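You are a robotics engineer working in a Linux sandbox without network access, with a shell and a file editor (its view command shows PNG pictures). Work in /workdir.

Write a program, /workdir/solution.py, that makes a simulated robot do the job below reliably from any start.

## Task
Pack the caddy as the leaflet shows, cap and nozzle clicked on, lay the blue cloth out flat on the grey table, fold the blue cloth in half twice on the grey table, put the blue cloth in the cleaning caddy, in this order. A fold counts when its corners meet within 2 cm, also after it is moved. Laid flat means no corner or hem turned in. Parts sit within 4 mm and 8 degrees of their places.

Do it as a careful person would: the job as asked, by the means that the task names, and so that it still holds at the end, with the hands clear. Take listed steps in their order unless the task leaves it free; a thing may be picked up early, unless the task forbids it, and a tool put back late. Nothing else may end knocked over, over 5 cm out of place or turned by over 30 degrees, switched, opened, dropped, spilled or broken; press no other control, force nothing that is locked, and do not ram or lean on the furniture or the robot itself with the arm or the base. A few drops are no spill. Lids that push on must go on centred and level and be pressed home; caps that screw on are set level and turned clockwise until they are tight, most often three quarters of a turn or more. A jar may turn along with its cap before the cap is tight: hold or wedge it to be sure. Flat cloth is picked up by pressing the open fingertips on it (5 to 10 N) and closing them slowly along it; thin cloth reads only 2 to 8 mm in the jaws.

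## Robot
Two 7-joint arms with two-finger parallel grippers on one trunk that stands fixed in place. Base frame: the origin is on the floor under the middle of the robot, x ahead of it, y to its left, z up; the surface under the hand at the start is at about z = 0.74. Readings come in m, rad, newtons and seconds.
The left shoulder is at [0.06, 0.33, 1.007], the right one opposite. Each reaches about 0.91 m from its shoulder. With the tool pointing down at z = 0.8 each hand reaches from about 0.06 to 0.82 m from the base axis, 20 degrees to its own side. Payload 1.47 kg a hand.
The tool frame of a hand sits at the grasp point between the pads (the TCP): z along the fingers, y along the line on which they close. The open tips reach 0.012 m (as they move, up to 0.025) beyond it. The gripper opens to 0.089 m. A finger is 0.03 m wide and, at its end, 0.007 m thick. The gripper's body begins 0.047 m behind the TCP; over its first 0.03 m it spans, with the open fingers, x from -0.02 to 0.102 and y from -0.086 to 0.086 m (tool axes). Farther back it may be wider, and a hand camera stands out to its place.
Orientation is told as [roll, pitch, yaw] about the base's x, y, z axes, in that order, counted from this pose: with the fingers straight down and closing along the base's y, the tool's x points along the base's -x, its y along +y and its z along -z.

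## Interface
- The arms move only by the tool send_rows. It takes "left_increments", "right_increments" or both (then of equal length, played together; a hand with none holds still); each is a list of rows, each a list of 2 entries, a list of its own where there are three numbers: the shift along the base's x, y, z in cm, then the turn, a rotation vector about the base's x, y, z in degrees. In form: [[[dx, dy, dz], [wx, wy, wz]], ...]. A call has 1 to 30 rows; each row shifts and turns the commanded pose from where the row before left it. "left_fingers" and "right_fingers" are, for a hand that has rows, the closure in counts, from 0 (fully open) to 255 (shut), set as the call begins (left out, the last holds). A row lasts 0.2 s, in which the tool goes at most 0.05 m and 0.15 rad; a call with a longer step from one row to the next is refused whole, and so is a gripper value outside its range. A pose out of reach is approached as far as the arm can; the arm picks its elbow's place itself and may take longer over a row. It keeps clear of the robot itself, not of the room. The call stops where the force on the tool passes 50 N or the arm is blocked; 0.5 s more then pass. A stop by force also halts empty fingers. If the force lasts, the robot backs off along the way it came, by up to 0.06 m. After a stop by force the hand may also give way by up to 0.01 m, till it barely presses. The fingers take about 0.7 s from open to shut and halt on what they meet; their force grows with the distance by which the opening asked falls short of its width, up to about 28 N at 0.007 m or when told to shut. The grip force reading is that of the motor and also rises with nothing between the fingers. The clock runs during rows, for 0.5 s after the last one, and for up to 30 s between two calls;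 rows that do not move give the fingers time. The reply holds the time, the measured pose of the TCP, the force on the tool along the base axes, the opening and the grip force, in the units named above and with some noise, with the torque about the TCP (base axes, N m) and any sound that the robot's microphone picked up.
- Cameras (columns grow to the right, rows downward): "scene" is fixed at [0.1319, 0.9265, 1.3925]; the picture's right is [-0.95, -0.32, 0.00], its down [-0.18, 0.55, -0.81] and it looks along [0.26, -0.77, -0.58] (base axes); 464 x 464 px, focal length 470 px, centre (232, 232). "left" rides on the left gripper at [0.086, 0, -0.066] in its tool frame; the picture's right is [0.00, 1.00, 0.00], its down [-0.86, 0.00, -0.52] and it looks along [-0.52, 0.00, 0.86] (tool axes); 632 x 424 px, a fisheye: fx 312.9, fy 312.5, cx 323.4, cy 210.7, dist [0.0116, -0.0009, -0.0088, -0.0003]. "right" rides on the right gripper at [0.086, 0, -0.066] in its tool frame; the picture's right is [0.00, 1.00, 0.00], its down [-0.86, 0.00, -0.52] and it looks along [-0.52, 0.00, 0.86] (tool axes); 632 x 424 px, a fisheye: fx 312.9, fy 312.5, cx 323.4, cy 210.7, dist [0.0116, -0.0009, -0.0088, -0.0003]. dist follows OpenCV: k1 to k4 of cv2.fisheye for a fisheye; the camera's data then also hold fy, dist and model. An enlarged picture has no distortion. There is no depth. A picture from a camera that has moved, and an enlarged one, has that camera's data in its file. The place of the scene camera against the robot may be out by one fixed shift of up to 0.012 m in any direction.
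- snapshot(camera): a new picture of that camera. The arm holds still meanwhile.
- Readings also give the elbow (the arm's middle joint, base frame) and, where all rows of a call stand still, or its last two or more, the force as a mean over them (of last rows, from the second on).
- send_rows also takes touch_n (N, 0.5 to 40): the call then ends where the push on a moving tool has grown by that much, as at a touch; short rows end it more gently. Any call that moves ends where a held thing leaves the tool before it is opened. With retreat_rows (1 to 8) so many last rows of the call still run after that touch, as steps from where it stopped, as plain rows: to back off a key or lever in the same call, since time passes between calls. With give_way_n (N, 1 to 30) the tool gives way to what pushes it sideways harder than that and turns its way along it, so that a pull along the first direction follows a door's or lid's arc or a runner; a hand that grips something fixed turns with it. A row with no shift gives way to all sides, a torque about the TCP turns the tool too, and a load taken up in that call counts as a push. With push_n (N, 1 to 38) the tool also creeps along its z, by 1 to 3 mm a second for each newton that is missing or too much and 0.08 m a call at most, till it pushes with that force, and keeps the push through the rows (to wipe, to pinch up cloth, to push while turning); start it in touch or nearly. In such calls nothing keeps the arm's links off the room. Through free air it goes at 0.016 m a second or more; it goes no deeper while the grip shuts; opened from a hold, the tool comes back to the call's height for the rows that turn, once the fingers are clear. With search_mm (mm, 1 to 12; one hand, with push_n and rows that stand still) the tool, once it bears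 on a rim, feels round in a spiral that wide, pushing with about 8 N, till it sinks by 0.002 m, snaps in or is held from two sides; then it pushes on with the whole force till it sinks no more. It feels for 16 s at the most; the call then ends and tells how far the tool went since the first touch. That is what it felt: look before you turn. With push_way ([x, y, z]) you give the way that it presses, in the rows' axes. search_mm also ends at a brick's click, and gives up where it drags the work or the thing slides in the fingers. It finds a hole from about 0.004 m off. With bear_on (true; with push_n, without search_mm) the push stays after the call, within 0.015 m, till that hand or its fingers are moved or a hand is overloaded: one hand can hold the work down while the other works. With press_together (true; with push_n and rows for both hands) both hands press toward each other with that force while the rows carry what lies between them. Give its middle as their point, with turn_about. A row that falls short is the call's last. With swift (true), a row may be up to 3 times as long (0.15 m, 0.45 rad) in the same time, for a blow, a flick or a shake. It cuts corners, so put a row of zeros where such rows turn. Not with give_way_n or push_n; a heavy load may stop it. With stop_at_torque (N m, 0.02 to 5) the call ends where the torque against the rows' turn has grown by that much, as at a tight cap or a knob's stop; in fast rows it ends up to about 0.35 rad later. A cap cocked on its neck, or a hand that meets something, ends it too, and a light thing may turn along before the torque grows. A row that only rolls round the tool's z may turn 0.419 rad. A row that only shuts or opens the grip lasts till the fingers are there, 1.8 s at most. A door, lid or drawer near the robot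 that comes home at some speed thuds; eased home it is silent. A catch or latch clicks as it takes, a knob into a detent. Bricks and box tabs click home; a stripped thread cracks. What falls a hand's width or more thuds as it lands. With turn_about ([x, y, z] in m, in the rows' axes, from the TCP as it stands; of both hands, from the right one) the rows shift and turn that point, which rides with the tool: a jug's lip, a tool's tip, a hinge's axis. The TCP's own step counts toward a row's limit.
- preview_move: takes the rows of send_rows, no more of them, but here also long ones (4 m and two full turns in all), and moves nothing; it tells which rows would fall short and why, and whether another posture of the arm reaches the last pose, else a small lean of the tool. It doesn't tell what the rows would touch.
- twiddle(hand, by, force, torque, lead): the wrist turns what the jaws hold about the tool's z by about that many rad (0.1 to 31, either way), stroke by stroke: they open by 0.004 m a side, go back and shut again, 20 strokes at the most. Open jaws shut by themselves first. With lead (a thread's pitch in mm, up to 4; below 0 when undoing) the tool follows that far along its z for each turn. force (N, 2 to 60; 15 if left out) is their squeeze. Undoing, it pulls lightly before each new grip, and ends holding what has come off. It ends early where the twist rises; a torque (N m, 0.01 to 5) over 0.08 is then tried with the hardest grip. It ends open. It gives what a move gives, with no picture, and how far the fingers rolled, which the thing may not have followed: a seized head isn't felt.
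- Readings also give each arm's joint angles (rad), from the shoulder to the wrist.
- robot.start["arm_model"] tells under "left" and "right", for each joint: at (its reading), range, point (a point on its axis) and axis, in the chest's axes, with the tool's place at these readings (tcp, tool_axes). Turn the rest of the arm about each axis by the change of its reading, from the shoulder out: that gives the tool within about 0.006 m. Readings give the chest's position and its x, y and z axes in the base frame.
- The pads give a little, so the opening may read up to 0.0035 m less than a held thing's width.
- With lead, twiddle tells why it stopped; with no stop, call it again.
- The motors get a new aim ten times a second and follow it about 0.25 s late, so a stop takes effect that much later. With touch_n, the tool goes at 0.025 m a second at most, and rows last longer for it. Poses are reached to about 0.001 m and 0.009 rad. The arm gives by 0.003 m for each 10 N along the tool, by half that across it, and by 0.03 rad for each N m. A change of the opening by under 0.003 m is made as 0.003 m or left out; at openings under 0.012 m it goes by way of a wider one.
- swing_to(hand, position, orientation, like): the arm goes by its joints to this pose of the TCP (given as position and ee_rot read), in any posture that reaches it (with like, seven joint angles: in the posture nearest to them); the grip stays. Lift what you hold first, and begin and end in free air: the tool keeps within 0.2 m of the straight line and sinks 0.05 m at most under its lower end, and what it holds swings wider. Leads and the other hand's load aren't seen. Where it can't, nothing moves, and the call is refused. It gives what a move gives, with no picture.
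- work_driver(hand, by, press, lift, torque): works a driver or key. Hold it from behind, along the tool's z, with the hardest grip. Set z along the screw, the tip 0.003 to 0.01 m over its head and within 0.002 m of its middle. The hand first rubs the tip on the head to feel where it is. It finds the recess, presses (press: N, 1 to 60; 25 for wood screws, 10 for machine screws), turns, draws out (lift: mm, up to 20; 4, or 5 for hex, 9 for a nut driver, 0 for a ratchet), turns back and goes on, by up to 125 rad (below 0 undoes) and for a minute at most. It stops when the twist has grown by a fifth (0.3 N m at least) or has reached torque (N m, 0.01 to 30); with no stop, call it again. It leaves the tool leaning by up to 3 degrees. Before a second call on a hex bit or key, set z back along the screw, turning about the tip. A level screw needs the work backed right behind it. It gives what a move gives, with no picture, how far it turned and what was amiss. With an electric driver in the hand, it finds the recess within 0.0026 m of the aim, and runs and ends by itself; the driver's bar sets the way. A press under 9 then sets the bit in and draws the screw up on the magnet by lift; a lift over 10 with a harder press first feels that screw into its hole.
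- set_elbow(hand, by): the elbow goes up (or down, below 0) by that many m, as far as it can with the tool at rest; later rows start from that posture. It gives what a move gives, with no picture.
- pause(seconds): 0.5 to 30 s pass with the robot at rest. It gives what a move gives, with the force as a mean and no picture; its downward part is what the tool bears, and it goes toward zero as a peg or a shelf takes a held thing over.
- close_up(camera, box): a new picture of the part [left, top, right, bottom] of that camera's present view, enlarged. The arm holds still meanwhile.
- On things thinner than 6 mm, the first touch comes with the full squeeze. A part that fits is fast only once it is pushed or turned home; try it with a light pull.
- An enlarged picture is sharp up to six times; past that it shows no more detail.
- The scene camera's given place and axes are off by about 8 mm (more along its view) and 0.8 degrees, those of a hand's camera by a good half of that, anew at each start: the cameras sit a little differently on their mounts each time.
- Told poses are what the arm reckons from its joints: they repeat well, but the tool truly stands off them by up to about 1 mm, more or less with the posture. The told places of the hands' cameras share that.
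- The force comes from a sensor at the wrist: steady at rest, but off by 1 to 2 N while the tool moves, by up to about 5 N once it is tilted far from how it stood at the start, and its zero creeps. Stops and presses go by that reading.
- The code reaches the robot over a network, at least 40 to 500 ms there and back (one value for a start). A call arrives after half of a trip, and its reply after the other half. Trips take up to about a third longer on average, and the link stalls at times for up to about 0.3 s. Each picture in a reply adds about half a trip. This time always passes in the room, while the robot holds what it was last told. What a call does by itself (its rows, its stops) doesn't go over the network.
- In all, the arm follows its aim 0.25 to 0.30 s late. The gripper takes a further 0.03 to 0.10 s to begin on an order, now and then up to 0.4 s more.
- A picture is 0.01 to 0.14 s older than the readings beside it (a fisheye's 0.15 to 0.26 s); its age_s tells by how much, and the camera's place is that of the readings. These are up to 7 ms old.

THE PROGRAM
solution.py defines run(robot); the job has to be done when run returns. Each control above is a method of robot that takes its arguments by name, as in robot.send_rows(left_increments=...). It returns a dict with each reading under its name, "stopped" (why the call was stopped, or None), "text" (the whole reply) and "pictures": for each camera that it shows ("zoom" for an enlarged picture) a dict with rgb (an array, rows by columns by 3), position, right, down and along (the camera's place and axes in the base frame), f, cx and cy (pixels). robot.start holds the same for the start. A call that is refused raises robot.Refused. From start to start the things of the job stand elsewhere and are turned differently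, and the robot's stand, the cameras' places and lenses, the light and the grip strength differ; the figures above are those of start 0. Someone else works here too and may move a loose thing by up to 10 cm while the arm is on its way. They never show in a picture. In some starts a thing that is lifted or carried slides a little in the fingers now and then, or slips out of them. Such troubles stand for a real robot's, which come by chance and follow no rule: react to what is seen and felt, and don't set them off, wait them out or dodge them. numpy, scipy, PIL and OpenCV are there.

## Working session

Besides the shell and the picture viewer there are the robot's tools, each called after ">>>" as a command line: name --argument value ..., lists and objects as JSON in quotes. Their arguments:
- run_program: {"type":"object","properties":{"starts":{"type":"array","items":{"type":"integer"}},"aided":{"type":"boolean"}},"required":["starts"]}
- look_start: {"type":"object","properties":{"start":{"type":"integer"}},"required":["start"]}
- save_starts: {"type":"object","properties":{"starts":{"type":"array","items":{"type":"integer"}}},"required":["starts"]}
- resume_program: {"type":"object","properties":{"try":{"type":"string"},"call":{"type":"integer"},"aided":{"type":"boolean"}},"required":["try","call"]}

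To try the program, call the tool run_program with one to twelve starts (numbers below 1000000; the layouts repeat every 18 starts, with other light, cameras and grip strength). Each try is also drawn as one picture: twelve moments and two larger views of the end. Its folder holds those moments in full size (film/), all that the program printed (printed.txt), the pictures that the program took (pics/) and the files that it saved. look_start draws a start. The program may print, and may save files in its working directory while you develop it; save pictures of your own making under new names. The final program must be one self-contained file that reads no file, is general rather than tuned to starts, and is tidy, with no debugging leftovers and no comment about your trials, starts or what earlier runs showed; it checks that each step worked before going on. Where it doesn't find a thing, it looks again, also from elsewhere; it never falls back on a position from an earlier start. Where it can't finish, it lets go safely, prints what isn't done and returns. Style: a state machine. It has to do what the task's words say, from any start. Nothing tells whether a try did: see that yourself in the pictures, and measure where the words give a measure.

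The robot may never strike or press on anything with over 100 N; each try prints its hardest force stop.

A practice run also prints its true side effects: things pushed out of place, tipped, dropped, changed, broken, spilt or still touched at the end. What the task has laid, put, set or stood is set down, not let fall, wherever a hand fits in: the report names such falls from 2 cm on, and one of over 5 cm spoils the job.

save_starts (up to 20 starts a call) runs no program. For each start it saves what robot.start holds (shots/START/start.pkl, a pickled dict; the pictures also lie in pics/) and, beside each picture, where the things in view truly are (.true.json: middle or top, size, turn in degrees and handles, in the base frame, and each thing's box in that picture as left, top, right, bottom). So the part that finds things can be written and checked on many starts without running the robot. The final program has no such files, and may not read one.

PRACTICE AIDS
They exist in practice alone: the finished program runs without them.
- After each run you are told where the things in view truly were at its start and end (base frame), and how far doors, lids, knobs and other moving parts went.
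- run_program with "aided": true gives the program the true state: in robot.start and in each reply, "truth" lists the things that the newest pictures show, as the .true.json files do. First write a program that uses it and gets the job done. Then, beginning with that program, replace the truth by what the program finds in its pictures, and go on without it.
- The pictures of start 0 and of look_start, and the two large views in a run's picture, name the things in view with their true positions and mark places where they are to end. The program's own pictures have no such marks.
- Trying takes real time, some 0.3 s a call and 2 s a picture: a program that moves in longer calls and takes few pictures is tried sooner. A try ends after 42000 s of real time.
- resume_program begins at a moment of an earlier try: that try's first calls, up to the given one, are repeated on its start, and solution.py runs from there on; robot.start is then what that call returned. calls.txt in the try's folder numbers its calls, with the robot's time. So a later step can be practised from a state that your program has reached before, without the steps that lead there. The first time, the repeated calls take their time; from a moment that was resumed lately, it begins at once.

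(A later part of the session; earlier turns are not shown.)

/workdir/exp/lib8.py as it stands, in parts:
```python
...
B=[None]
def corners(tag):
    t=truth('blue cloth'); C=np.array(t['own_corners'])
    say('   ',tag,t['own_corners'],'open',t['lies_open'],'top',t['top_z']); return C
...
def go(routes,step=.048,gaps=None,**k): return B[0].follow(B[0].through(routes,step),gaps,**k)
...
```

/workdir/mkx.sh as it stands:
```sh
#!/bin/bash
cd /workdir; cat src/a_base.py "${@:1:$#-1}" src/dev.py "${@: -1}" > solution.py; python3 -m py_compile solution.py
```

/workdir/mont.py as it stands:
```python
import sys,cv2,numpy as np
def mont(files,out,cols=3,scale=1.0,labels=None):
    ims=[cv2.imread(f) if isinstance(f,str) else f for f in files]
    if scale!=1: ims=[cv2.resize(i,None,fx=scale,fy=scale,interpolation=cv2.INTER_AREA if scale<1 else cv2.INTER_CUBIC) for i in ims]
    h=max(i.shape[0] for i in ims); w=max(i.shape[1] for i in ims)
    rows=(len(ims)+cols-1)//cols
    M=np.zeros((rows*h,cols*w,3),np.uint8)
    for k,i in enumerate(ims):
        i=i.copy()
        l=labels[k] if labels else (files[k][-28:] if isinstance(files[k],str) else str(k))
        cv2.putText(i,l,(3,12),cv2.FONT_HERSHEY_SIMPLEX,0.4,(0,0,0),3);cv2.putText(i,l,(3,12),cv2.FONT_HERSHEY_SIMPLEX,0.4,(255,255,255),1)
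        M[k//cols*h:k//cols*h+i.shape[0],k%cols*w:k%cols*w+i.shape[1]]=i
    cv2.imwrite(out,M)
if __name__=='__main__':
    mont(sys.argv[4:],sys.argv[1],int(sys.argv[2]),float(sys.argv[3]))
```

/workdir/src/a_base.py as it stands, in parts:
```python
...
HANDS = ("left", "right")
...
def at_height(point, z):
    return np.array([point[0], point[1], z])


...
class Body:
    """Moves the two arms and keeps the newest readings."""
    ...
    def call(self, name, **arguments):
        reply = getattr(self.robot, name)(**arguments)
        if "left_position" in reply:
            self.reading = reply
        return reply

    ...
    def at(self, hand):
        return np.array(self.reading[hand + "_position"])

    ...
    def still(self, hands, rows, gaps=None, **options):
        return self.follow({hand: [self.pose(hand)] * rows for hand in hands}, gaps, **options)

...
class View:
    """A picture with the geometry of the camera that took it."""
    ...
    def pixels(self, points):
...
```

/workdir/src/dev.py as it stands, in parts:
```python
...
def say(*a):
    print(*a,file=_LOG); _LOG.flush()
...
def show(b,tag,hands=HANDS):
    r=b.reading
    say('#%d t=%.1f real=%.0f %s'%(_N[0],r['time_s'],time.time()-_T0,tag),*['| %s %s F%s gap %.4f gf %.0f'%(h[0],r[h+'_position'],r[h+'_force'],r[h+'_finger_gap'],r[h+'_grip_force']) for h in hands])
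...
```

>>> resume_program --try "013_start45" --call 18 --aided true

```text
start 45: the program ran to its end; ended at 76 s after 11 calls; force stops 0; side effects: none; picture: runs/014_start45/film.png
truly, at the start (base frame, m): cleaning caddy middle [0.485, -0.422, 0.755], turned 75.0 degrees; screen spray middle [0.331, 0.294, 0.811], turned 116.0 degrees; keyboard brush middle [0.457, 0.334, 0.802], turned -73.0 degrees; air blower middle [0.541, 0.243, 0.766], turned 60.0 degrees; spray cap middle [0.413, 0.25, 0.754], turned -163.0 degrees; blower nozzle middle [0.553, 0.427, 0.754], turned 178.0 degrees; blue cloth middle [0.418, 0.067, 0.762], its own corners [[0.452, 0.169, 0.741], [0.358, 0.083, 0.741], [0.358, -0.044, 0.741], [0.514, 0.126, 0.742]], 25% lying open; grey table top [0.595, -0.035, 0.74], turned 90.0 degrees; cleaning caddy top [0.52, -0.432, 0.745], turned 75.0 degrees; parts board middle [0.457, 0.334, 0.753], turned -73.0 degrees
truly, at the end (base frame, m): cleaning caddy middle [0.485, -0.422, 0.755], turned 75.0 degrees; screen spray middle [0.331, 0.294, 0.811], turned 116.0 degrees; keyboard brush middle [0.457, 0.334, 0.802], turned -73.0 degrees; air blower middle [0.541, 0.243, 0.766], turned 60.0 degrees; spray cap middle [0.413, 0.25, 0.754], turned -163.0 degrees; blower nozzle middle [0.553, 0.427, 0.754], turned 178.0 degrees; blue cloth middle [0.389, -0.017, 0.742], its own corners [[0.29, 0.154, 0.741], [0.315, -0.187, 0.741], [0.312, -0.189, 0.747], [0.306, 0.157, 0.751]], 50% lying open; grey table top [0.595, -0.035, 0.74], turned 90.0 degrees; cleaning caddy top [0.52, -0.432, 0.745], turned 75.0 degrees; parts board middle [0.457, 0.334, 0.753], turned -73.0 degrees
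```

```bash
cd /workdir && ls -d runs/014* && cut -c1-260 runs/014*/log.txt
```

```text
runs/014_start45
['stopped', 'text', 'time_s', 'left_position', 'left_ee_rot', 'left_force', 'left_moment', 'left_finger_gap', 'left_grip_force', 'left_joint angles', 'left_elbow', 'right_position', 'right_ee_rot', 'right_force', 'right_moment', 'right_finger_gap', 'right_grip
    start [[0.288, 0.155, 0.741], [0.315, -0.187, 0.741], [0.312, -0.189, 0.747], [0.307, 0.158, 0.754]] open 0.5 top 0.758
    after 10 s [[0.288, 0.155, 0.741], [0.315, -0.187, 0.741], [0.312, -0.189, 0.747], [0.307, 0.158, 0.754]] open 0.5 top 0.758
#4 t=63.1 real=373 pressed | l [0.3164, 0.149, 0.7666] F[-1.3, 1.4, 9.8] gap 0.0000 gf 20
    pressed [[0.29, 0.154, 0.741], [0.315, -0.187, 0.741], [0.312, -0.189, 0.747], [0.305, 0.157, 0.741]] open 0.5 top 0.758
    1 s [[0.289, 0.155, 0.741], [0.315, -0.187, 0.741], [0.312, -0.189, 0.747], [0.305, 0.158, 0.751]] open 0.5 top 0.758
#9 t=68.9 real=408 pressed | l [0.316, 0.149, 0.7669] F[-1.5, 1.1, 8.9] gap 0.0000 gf 20
    pressed [[0.292, 0.153, 0.741], [0.315, -0.187, 0.741], [0.312, -0.189, 0.747], [0.307, 0.155, 0.741]] open 0.5 top 0.758
    5 s 20 N [[0.29, 0.154, 0.741], [0.315, -0.187, 0.741], [0.312, -0.189, 0.747], [0.306, 0.157, 0.751]] open 0.5 top 0.759
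```

```bash
cd /workdir && grep -n -E "down" runs/013_start34/log.txt | cut -c1-120
cat > exp/r2.py <<'EOF'
def experiment(robot):
    b=B[0]=Body(robot); _LAST[0]=robot.start; say('arm_model' in robot.start, list(robot.start.get('pictures',{})))
    v=View(b.call('snapshot',camera='scene')['pictures']['scene']); p0=b.at('left')
    u=v.pixels(p0+[-.02,.018,-.02])
    def pic(tag):
        b.call('close_up',camera='scene',box=[int(u[0]-30),int(u[1]-30),int(u[0]+30),int(u[1]+30)]); show(b,tag); corners(tag)
    go({h:[(at_height(b.at(h),.7745),None)] for h in HANDS}); pic('held')
    b.still(HANDS,2,{'left':.025,'right':.04}); pic('open')
    for k in range(7):
        go({h:[(b.at(h)-.008*X,None)] for h in HANDS}); pic('step')
    go({h:[(b.at(h)+[-.01,0,.04],None)] for h in HANDS}); pic('end')
EOF
./mkx.sh exp/lib8.py exp/r2.py
```

```text
17:#18 t=52.2 real=462 down | l [0.3261, 0.1537, 0.7685] F[0.0, 0.1, 0.3] gap 0.0032 gf 5 | r [0.3353, -0.1559, 0.7685] 
28:#31 t=85.6 real=675 down | l [0.4124, -0.134, 0.7711] F[-0.2, 0.1, 1.4] gap 0.0025 gf 28 | r [0.289, -0.1285, 0.7747]
```

>>> resume_program --try "013_start34" --call 18 --aided true

```text
start 34: the program ran to its end; ended at 67 s after 21 calls; force stops 0; side effects: none; picture: runs/015_start34/film.png
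truly, at the start (base frame, m): cleaning caddy middle [0.447, -0.447, 0.755], turned 39.0 degrees; screen spray middle [0.449, 0.298, 0.811], turned -95.0 degrees; keyboard brush middle [0.387, 0.304, 0.802], turned -95.0 degrees; air blower middle [0.243, 0.428, 0.766], turned -8.0 degrees; spray cap middle [0.255, 0.278, 0.773], turned 152.0 degrees; blower nozzle middle [0.344, 0.345, 0.764], turned 89.0 degrees; blue cloth middle [0.454, -0.088, 0.761], its own corners [[0.472, 0.016, 0.741], [0.422, -0.083, 0.741], [0.406, -0.22, 0.741], [0.557, -0.029, 0.742]], 27% lying open; grey table top [0.595, -0.085, 0.74], turned 90.0 degrees; cleaning caddy top [0.469, -0.475, 0.745], turned 39.0 degrees; parts board middle [0.387, 0.304, 0.753], turned -95.0 degrees
truly, at the end (base frame, m): cleaning caddy middle [0.447, -0.447, 0.755], turned 39.0 degrees; screen spray middle [0.449, 0.298, 0.811], turned -95.0 degrees; keyboard brush middle [0.387, 0.304, 0.802], turned -95.0 degrees; air blower middle [0.243, 0.428, 0.766], turned -8.0 degrees; spray cap middle [0.255, 0.278, 0.773], turned 152.0 degrees; blower nozzle middle [0.344, 0.345, 0.764], turned 89.0 degrees; blue cloth middle [0.374, 0.0, 0.743], its own corners [[0.271, 0.169, 0.741], [0.3, -0.174, 0.741], [0.306, -0.172, 0.759], [0.302, 0.169, 0.76]], 51% lying open; grey table top [0.595, -0.085, 0.74], turned 90.0 degrees; cleaning caddy top [0.469, -0.475, 0.745], turned 39.0 degrees; parts board middle [0.387, 0.304, 0.753], turned -95.0 degrees
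```

```bash
cd /workdir && sed -E 's/F\[[^]]*\]//g' runs/015*/log.txt | cut -c1-160; python3 mont.py v/m.png 5 0.62 runs/015*/pics/*zoom*.png
```

```text
True []
#3 t=53.6 real=462 held | l [0.3261, 0.1539, 0.7749]  gap 0.0032 gf 5 | r [0.3346, -0.1561, 0.7734]  gap 0.0029 gf 5
    held [[0.271, 0.169, 0.741], [0.302, -0.175, 0.741], [0.335, -0.173, 0.748], [0.326, 0.171, 0.751]] open 0.51 top 0.766
#5 t=55.6 real=482 open | l [0.3262, 0.1539, 0.7748]  gap 0.0253 gf 0 | r [0.3349, -0.1559, 0.7734]  gap 0.0401 gf 0
    open [[0.271, 0.169, 0.741], [0.302, -0.175, 0.741], [0.354, -0.176, 0.746], [0.34, 0.172, 0.747]] open 0.51 top 0.759
#7 t=56.9 real=492 step | l [0.3179, 0.1541, 0.7747]  gap 0.0253 gf 0 | r [0.3267, -0.1563, 0.7733]  gap 0.0401 gf 0
    step [[0.271, 0.169, 0.741], [0.302, -0.175, 0.741], [0.348, -0.175, 0.746], [0.332, 0.171, 0.747]] open 0.51 top 0.76
#9 t=58.2 real=504 step | l [0.31, 0.1536, 0.7748]  gap 0.0253 gf 0 | r [0.3194, -0.1562, 0.7735]  gap 0.0401 gf 0
    step [[0.271, 0.169, 0.741], [0.302, -0.175, 0.741], [0.34, -0.175, 0.746], [0.326, 0.171, 0.749]] open 0.51 top 0.76
#11 t=59.7 real=515 step | l [0.302, 0.1539, 0.7744]  gap 0.0253 gf 0 | r [0.3115, -0.1558, 0.7733]  gap 0.0401 gf 0
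    step [[0.271, 0.169, 0.741], [0.302, -0.175, 0.741], [0.333, -0.173, 0.747], [0.323, 0.17, 0.75]] open 0.51 top 0.76
#13 t=61.1 real=525 step | l [0.2949, 0.1541, 0.7743]  gap 0.0253 gf 0 | r [0.3028, -0.1563, 0.7735]  gap 0.0401 gf 0
    step [[0.271, 0.169, 0.741], [0.3, -0.174, 0.741], [0.331, -0.172, 0.748], [0.318, 0.17, 0.755]] open 0.51 top 0.76
#15 t=62.5 real=537 step | l [0.2861, 0.154, 0.7746]  gap 0.0253 gf 0 | r [0.2953, -0.1561, 0.7736]  gap 0.0401 gf 0
    step [[0.271, 0.169, 0.741], [0.3, -0.174, 0.741], [0.329, -0.172, 0.752], [0.313, 0.168, 0.761]] open 0.51 top 0.761
#17 t=63.9 real=548 step | l [0.2786, 0.1539, 0.7745]  gap 0.0253 gf 0 | r [0.287, -0.1566, 0.7735]  gap 0.0401 gf 0
    step [[0.271, 0.169, 0.741], [0.3, -0.174, 0.741], [0.323, -0.172, 0.759], [0.306, 0.168, 0.761]] open 0.51 top 0.761
#19 t=65.2 real=558 step | l [0.2704, 0.1543, 0.7745]  gap 0.0253 gf 0 | r [0.2788, -0.1562, 0.7736]  gap 0.0401 gf 0
    step [[0.271, 0.169, 0.741], [0.3, -0.174, 0.741], [0.313, -0.172, 0.761], [0.302, 0.169, 0.76]] open 0.51 top 0.761
#21 t=66.6 real=569 end | l [0.2601, 0.1535, 0.8144]  gap 0.0253 gf 0 | r [0.2687, -0.1562, 0.8138]  gap 0.0401 gf 0
    end [[0.271, 0.169, 0.741], [0.3, -0.174, 0.741], [0.306, -0.172, 0.759], [0.302, 0.169, 0.76]] open 0.51 top 0.76
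```

View /workdir/v/m.png

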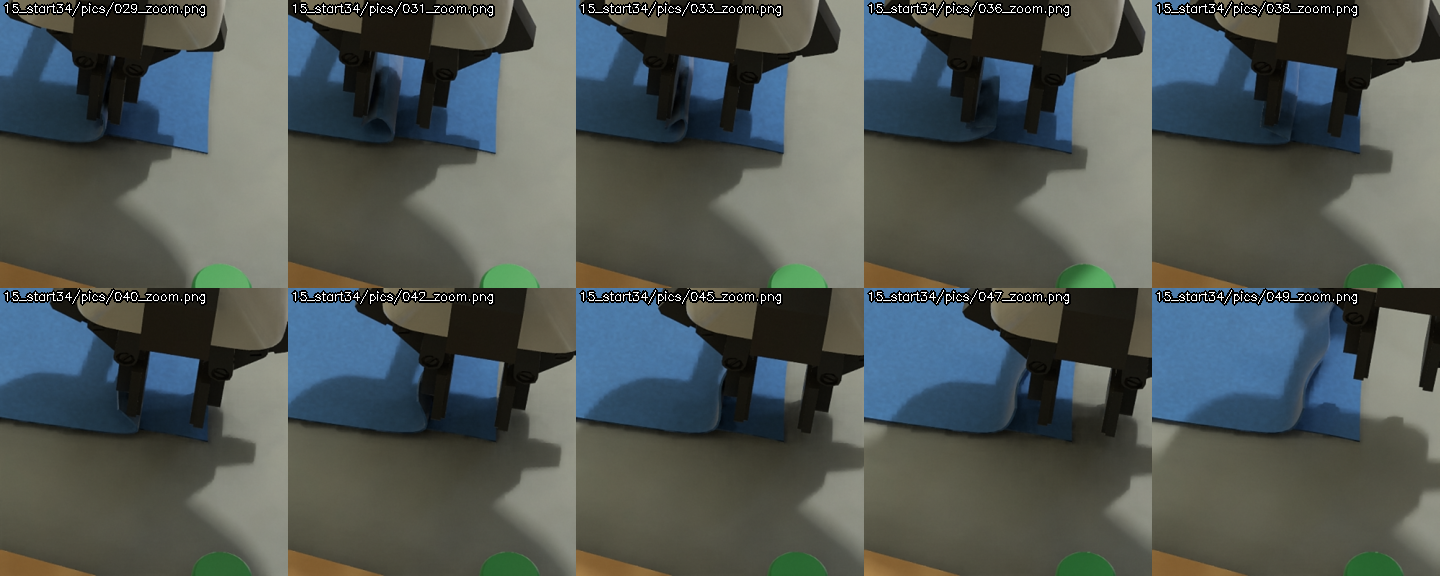

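```bash
cd /workdir; ls; ls src exp runs | head -150
```

```text
__pycache__
exp
mk.sh
mkx.sh
mont.py
pics
runs
s2.sh
shots
solution.py
src
start0
summ.sh
tab.py
v
exp:
e1.py
e2.py
e3.py
e4.py
e5.py
e6.py
e7.py
e8.py
e9.py
lib8.py
r1.py
r2.py

runs:
002_start1
003_start0
005_start0
006_start1
006_start10
006_start16
006_start7
007_start0
007_start10
007_start11
007_start12
007_start15
007_start16
007_start17
007_start2
007_start3
007_start6
007_start7
007_start9
008_start0
008_start10
008_start11
008_start12
008_start15
008_start16
008_start17
008_start2
008_start3
008_start6
008_start7
008_start9
009_start10
010_start11
010_start12
010_start15
010_start16
010_start25
010_start27
010_start29
010_start30
010_start33
010_start34
010_start7
010_start9
011_start12
011_start15
011_start16
011_start25
011_start27
011_start34
011_start43
011_start45
011_start52
011_start63
011_start7
011_start9
012_start12
012_start15
012_start16
012_start25
012_start27
012_start30
012_start34
012_start43
012_start45
012_start52
012_start7
012_start9
013_start12
013_start15
013_start16
013_start27
013_start30
013_start33
013_start34
013_start45
013_start48
013_start51
013_start52
013_start9
014_start45
015_start34

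src:
a_base.py
camx.py
dev.py
xlib.py
```

```bash
cd /workdir; cat src/a_base.py; cat src/dev.py; cat mkx.sh
```

```text
import cv2
import numpy as np
from scipy.optimize import least_squares
from scipy.spatial.transform import Rotation

HANDS = ("left", "right")
UP = np.array([0.0, 0.0, 1.0])
TOOL_DOWN = np.diag([-1.0, 1.0, -1.0])
FULL_GAP = 0.0887


# ---------------------------------------------------------------- geometry

def unit(v):
    v = np.asarray(v, float)
    return v / max(np.linalg.norm(v), 1e-12)


def turn(rotvec):
    return cv2.Rodrigues(np.asarray(rotvec, float))[0]


def rotvec(matrix):
    return Rotation.from_matrix(matrix).as_rotvec()


def angle(a, b):
    return float(np.arccos(np.clip(unit(a) @ unit(b), -1.0, 1.0)))


def heading(azimuth):
    return np.array([np.cos(azimuth), np.sin(azimuth), 0.0])


def azimuth_of(v):
    return float(np.arctan2(v[1], v[0]))


def at_height(point, z):
    return np.array([point[0], point[1], z])


def tool_axes(camera_side, lean=0.0):
    """Fingers down with the camera towards that azimuth; a positive lean lifts the camera."""
    x = heading(camera_side)
    return np.column_stack([x, np.cross(-UP, x), -UP]) @ turn([0.0, lean, 0.0])


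def other(hand):
    return "left" if hand == "right" else "right"


# ---------------------------------------------------------------- the arms

class Arm:
    """Kinematics of one arm, from the model that the robot hands out."""

    def __init__(self, start, hand):
        model = start["arm_model"][hand]
        chest, axes = np.array(start["chest position"]), np.array(start["chest axes"])
        self.zero = np.array(model["at"])
        self.limits = np.array(model["range"])
        self.points = np.array(model["point"]) @ axes + chest
        self.axes = np.array([unit(a) for a in np.array(model["axis"]) @ axes])
        self.tcp = np.array(model["tcp"]) @ axes + chest
        self.tool = Rotation.from_matrix((np.array(model["tool_axes"]) @ axes).T).as_matrix()
        self.shoulder = self.points[0]

    def forward(self, q):
        R, t = np.eye(3), np.zeros(3)
        points, axes = np.empty((7, 3)), np.empty((7, 3))
        for i in range(7):
            points[i], axes[i] = R @ self.points[i] + t, R @ self.axes[i]
            R = R @ turn(self.axes[i] * (q[i] - self.zero[i]))
            t = points[i] - R @ self.points[i]
        return R @ self.tcp + t, R @ self.tool, points, axes

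    def solve(self, p, R, seed):
        """Joint angles for a pose, with the elbow kept up; None where it is out of reach."""
        q = np.array(seed, float)
        for _ in range(40):
            tcp, tool, points, axes = self.forward(q)
            error = np.r_[p - tcp, 0.25 * cv2.Rodrigues(R @ tool.T)[0].ravel(), -0.02 * q[2]]
            if np.abs(error[:6]).max() < 3e-4:
                q[6] = (q[6] + np.pi) % (2 * np.pi) - np.pi
                return q
            J = np.vstack([np.cross(axes, tcp - points).T, 0.25 * axes.T, 0.02 * np.eye(7)[2]])
            step = np.linalg.solve(J.T @ J + 2e-4 * np.eye(7), J.T @ error)
            q += step * min(1.0, 0.5 / max(np.abs(step).max(), 1e-9))
            q[:6] = np.clip(q[:6], self.limits[:6, 0] + 0.1, self.limits[:6, 1] - 0.1)
            q[3] = max(q[3], 0.25)
        return None

    def posture(self, p, R):
        """The plain elbow-up posture for a pose."""
        bearing = azimuth_of(p - 0.25 * R[:, 2] - self.shoulder)
        seed = np.array([bearing * np.sign(self.axes[0, 2]), 0.0, 0.0, 1.9, 0.0, 1.2, 0.0])
        _, tool, _, axes = self.forward(seed)
        tilt = np.cross(tool[:, 2], R[:, 2])
        upright = turn(-unit(tilt) * angle(tool[:, 2], R[:, 2])) @ R
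        seed[6] = rotvec(upright @ tool.T) @ axes[6]
        return self.solve(np.asarray(p, float), R, seed)

    def ease(self, p, R):
        """Room left in the tightest joint (rad) at that pose; below zero where it can't be held."""
        q = self.posture(p, R)
        if q is None:
            return -1.0
        return float(np.minimum(q - self.limits[:, 0], self.limits[:, 1] - q).min())


class Body:
    """Moves the two arms and keeps the newest readings."""

    STEP, TURN = 0.048, 0.145

    def __init__(self, robot):
        self.robot = robot
        self.reading = robot.start
        self.arms = {hand: Arm(robot.start, hand) for hand in HANDS}

    def call(self, name, **arguments):
        reply = getattr(self.robot, name)(**arguments)
        if "left_position" in reply:
            self.reading = reply
        return reply

    def pose(self, hand):
        R = Rotation.from_euler("xyz", self.reading[hand + "_ee_rot"]).as_matrix() @ TOOL_DOWN
        return np.array(self.reading[hand + "_position"]), R

    def at(self, hand):
        return np.array(self.reading[hand + "_position"])

    def joints(self, hand):
        return np.array(self.reading[hand + "_joint angles"])

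    def gap(self, hand):
        return self.reading[hand + "_finger_gap"]

    def force(self, hand):
        return np.array(self.reading[hand + "_force"])

    def follow(self, paths, gaps=None, **options):
        """Plays lists of poses, a row each; gaps sets the jaws' openings as it begins."""
        count = max(len(path) for path in paths.values())
        rows = {}
        for hand, path in paths.items():
            poses = [self.pose(hand)] + list(path) + [path[-1]] * (count - len(path))
            rows[hand] = [[(100 * (b[0] - a[0])).tolist(), np.degrees(rotvec(b[1] @ a[1].T)).tolist()]
                          for a, b in zip(poses, poses[1:])]
        for first in range(0, count, 30):
            arguments = {hand + "_increments": rows[hand][first:first + 30] for hand in rows}
            for hand, gap in (gaps or {}).items():
                arguments[hand + "_fingers"] = int(np.clip(round(255 * (1 - gap / FULL_GAP)), 0, 255))
            reply = self.call("send_rows", **arguments, **options)
            if reply["stopped"]:
                break
        return reply

    def line(self, start, end, count):
        swing = rotvec(end[1] @ start[1].T)
        return [(start[0] + s * (end[0] - start[0]), turn(s * swing) @ start[1])
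                for s in np.arange(1, count + 1) / count]

    def rows_needed(self, start, end, step):
        return max(1, int(np.ceil(max(np.linalg.norm(end[0] - start[0]) / step,
                                      np.linalg.norm(rotvec(end[1] @ start[1].T)) / self.TURN))))

    def through(self, routes, step=STEP):
        """Rows along straight legs through the given poses, the hands keeping pace leg by leg."""
        paths = {hand: [] for hand in routes}
        last = {hand: self.pose(hand) for hand in routes}
        for leg in range(max(len(route) for route in routes.values())):
            ends = {hand: route[min(leg, len(route) - 1)] for hand, route in routes.items()}
            ends = {hand: (np.asarray(p, float), last[hand][1] if R is None else R) for hand, (p, R) in ends.items()}
            count = max(self.rows_needed(last[hand], ends[hand], step) for hand in routes)
            for hand in routes:
                paths[hand] += self.line(last[hand], ends[hand], count)
            last = ends
        return paths

    def move(self, hand, p, R=None, gap=None, step=STEP, **options):
        return self.follow(self.through({hand: [(p, R)]}, step), None if gap is None else {hand: gap}, **options)

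    def still(self, hands, rows, gaps=None, **options):
        return self.follow({hand: [self.pose(hand)] * rows for hand in hands}, gaps, **options)

    def way_round(self, hand, p, R, pieces=4):
        """Orientations on the way to a pose that keep the wrist off its stops."""
        arm, now = self.arms[hand], self.joints(hand)
        goal = arm.posture(p, R)
        if goal is None:
            return [pose[1] for pose in self.line(self.pose(hand), (p, R), pieces)]
        return [arm.forward(now + s * (goal - now))[1] for s in np.arange(1, pieces) / pieces] + [R]

    def crossing(self, hand, p, R):
        p, start = np.asarray(p, float), self.pose(hand)[0]
        turns = self.way_round(hand, p, R)
        return [(start + (i + 1) / len(turns) * (p - start), way) for i, way in enumerate(turns)]

    def swing(self, hand, p, R):
        goal = self.arms[hand].posture(p, R)
        orientation = Rotation.from_matrix(R @ TOOL_DOWN).as_euler("xyz")
        self.call("swing_to", hand=hand, position=[float(v) for v in p], orientation=orientation.tolist(),
                  like=goal.tolist())


# ---------------------------------------------------------------- the cameras

class View:
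    """A picture with the geometry of the camera that took it."""

    def __init__(self, picture):
        self.rgb = np.asarray(picture["rgb"], np.uint8)
        self.origin = np.array(picture["position"], float)
        self.axes = np.array([picture["right"], picture["down"], picture["along"]], float)
        self.centre = np.array([picture["cx"], picture["cy"]], float)
        self.focal = np.array([picture["f"], picture.get("fy", picture["f"])], float)
        self.fisheye = np.array(picture["dist"], float) if picture.get("model") == "fisheye" else None

    def bend(self, theta):
        return theta * np.polyval(np.r_[self.fisheye[::-1], 1.0], theta ** 2)

    def pixels(self, points):
        q = (np.asarray(points, float) - self.origin) @ self.axes.T
        if self.fisheye is None:
            flat = q[..., :2] / np.maximum(q[..., 2:], 1e-3)
        else:
            radius = np.maximum(np.linalg.norm(q[..., :2], axis=-1, keepdims=True), 1e-9)
            flat = q[..., :2] / radius * self.bend(np.minimum(np.arctan2(radius, q[..., 2:]), 1.45))
        return self.centre + self.focal * flat

    def rays(self, pixels):
        flat = (np.asarray(pixels, float) - self.centre) / self.focal
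        if self.fisheye is not None:
            radius = np.maximum(np.linalg.norm(flat, axis=-1, keepdims=True), 1e-9)
            theta = radius.copy()
            for _ in range(4):
                theta += radius - self.bend(theta)
            flat = flat / radius * np.tan(np.minimum(theta, 1.5))
        rays = np.concatenate([flat, np.ones_like(flat[..., :1])], axis=-1) @ self.axes
        return rays / np.linalg.norm(rays, axis=-1, keepdims=True)

    def on_level(self, pixels, z):
        rays = self.rays(pixels)
        return self.origin + rays * ((z - self.origin[2]) / np.minimum(rays[..., 2:], -1e-3))

# ---- dev helpers
import time, pickle, traceback
np.set_printoptions(precision=4,suppress=True,linewidth=220)
_LOG=open('log.txt','w'); _T0=time.time(); _N=[0]; _CALLS=[]; _LAST=[None]
def say(*a):
    print(*a,file=_LOG); _LOG.flush()
_call=Body.call
def _logged(self,name,**k):
    r=_call(self,name,**k); _N[0]+=1; _LAST[0]=r
    _CALLS.append((_N[0],name,k,{a:b for a,b in r.items() if a not in('pictures',)},None))
    if r.get('stopped'): say('   #%d %s STOP %s'%(_N[0],name,r['stopped'][:110]))
    extra=[l for l in r['text'].split('\n') if not l.startswith(('left_','right_','chest','time_s','left joints','right joints','taken')) and 'of its own' not in l and 'stops so far' not in l and l[:40]!=(r.get('stopped') or '')[:40] and l.strip()]
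    if extra: say('   #%d %s TEXT %s'%(_N[0],name,' | '.join(extra)[:300]))
    return r
Body.call=_logged
def show(b,tag,hands=HANDS):
    r=b.reading
    say('#%d t=%.1f real=%.0f %s'%(_N[0],r['time_s'],time.time()-_T0,tag),*['| %s %s F%s gap %.4f gf %.0f'%(h[0],r[h+'_position'],r[h+'_force'],r[h+'_finger_gap'],r[h+'_grip_force']) for h in hands])
def truth(name,r=None):
    for t in (r or _LAST[0]).get('truth',[]):
        if t['name']==name and 'centre' in t: return t
def zoom(b,cam,point,half):
    v=View(b.robot.start['pictures'][cam]); u=v.pixels(point)
    if cam!='scene':
        p0,R0=np.array(b.robot.start[cam+'_position']),Rotation.from_euler('xyz',b.robot.start[cam+'_ee_rot']).as_matrix()@TOOL_DOWN
        p,R=b.pose(cam); u=v.pixels(p0+R0@R.T@(np.asarray(point)-p))
    H,W=v.rgb.shape[:2]; u=np.clip(u,half,[W-half,H-half])
    return b.call('close_up',camera=cam,box=[int(u[0]-half),int(u[1]-half),int(u[0]+half),int(u[1]+half)])
def dump(): pickle.dump(_CALLS,open('calls.pkl','wb'))
import os
START=int(os.getcwd().split('start')[-1].split('_')[0])
def layout(robot):
    c=truth('blue cloth',robot.start)['centre']
    C=[[0.446,-0.007],[0.441,0.025],[0.444,-0.023],[0.359,-0.024],[0.41,0.029],[0.45,0.09],[0.413,-0.066],[0.484,-0.026],[0.444,-0.012],[0.418,0.067],[0.441,0.042],[0.369,-0.01],[0.493,-0.031],[0.392,-0.056],[0.391,0.142],[0.462,0.008],[0.454,-0.088],[0.444,-0.077]]
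    return int(np.argmin(np.linalg.norm(np.array(C)-c[:2],axis=1)))
def run(robot):
    try: experiment(robot)
    except Exception: say(traceback.format_exc()); print(traceback.format_exc()[-300:])
    dump()
#!/bin/bash
cd /workdir; cat src/a_base.py "${@:1:$#-1}" src/dev.py "${@: -1}" > solution.py; python3 -m py_compile solution.py
```

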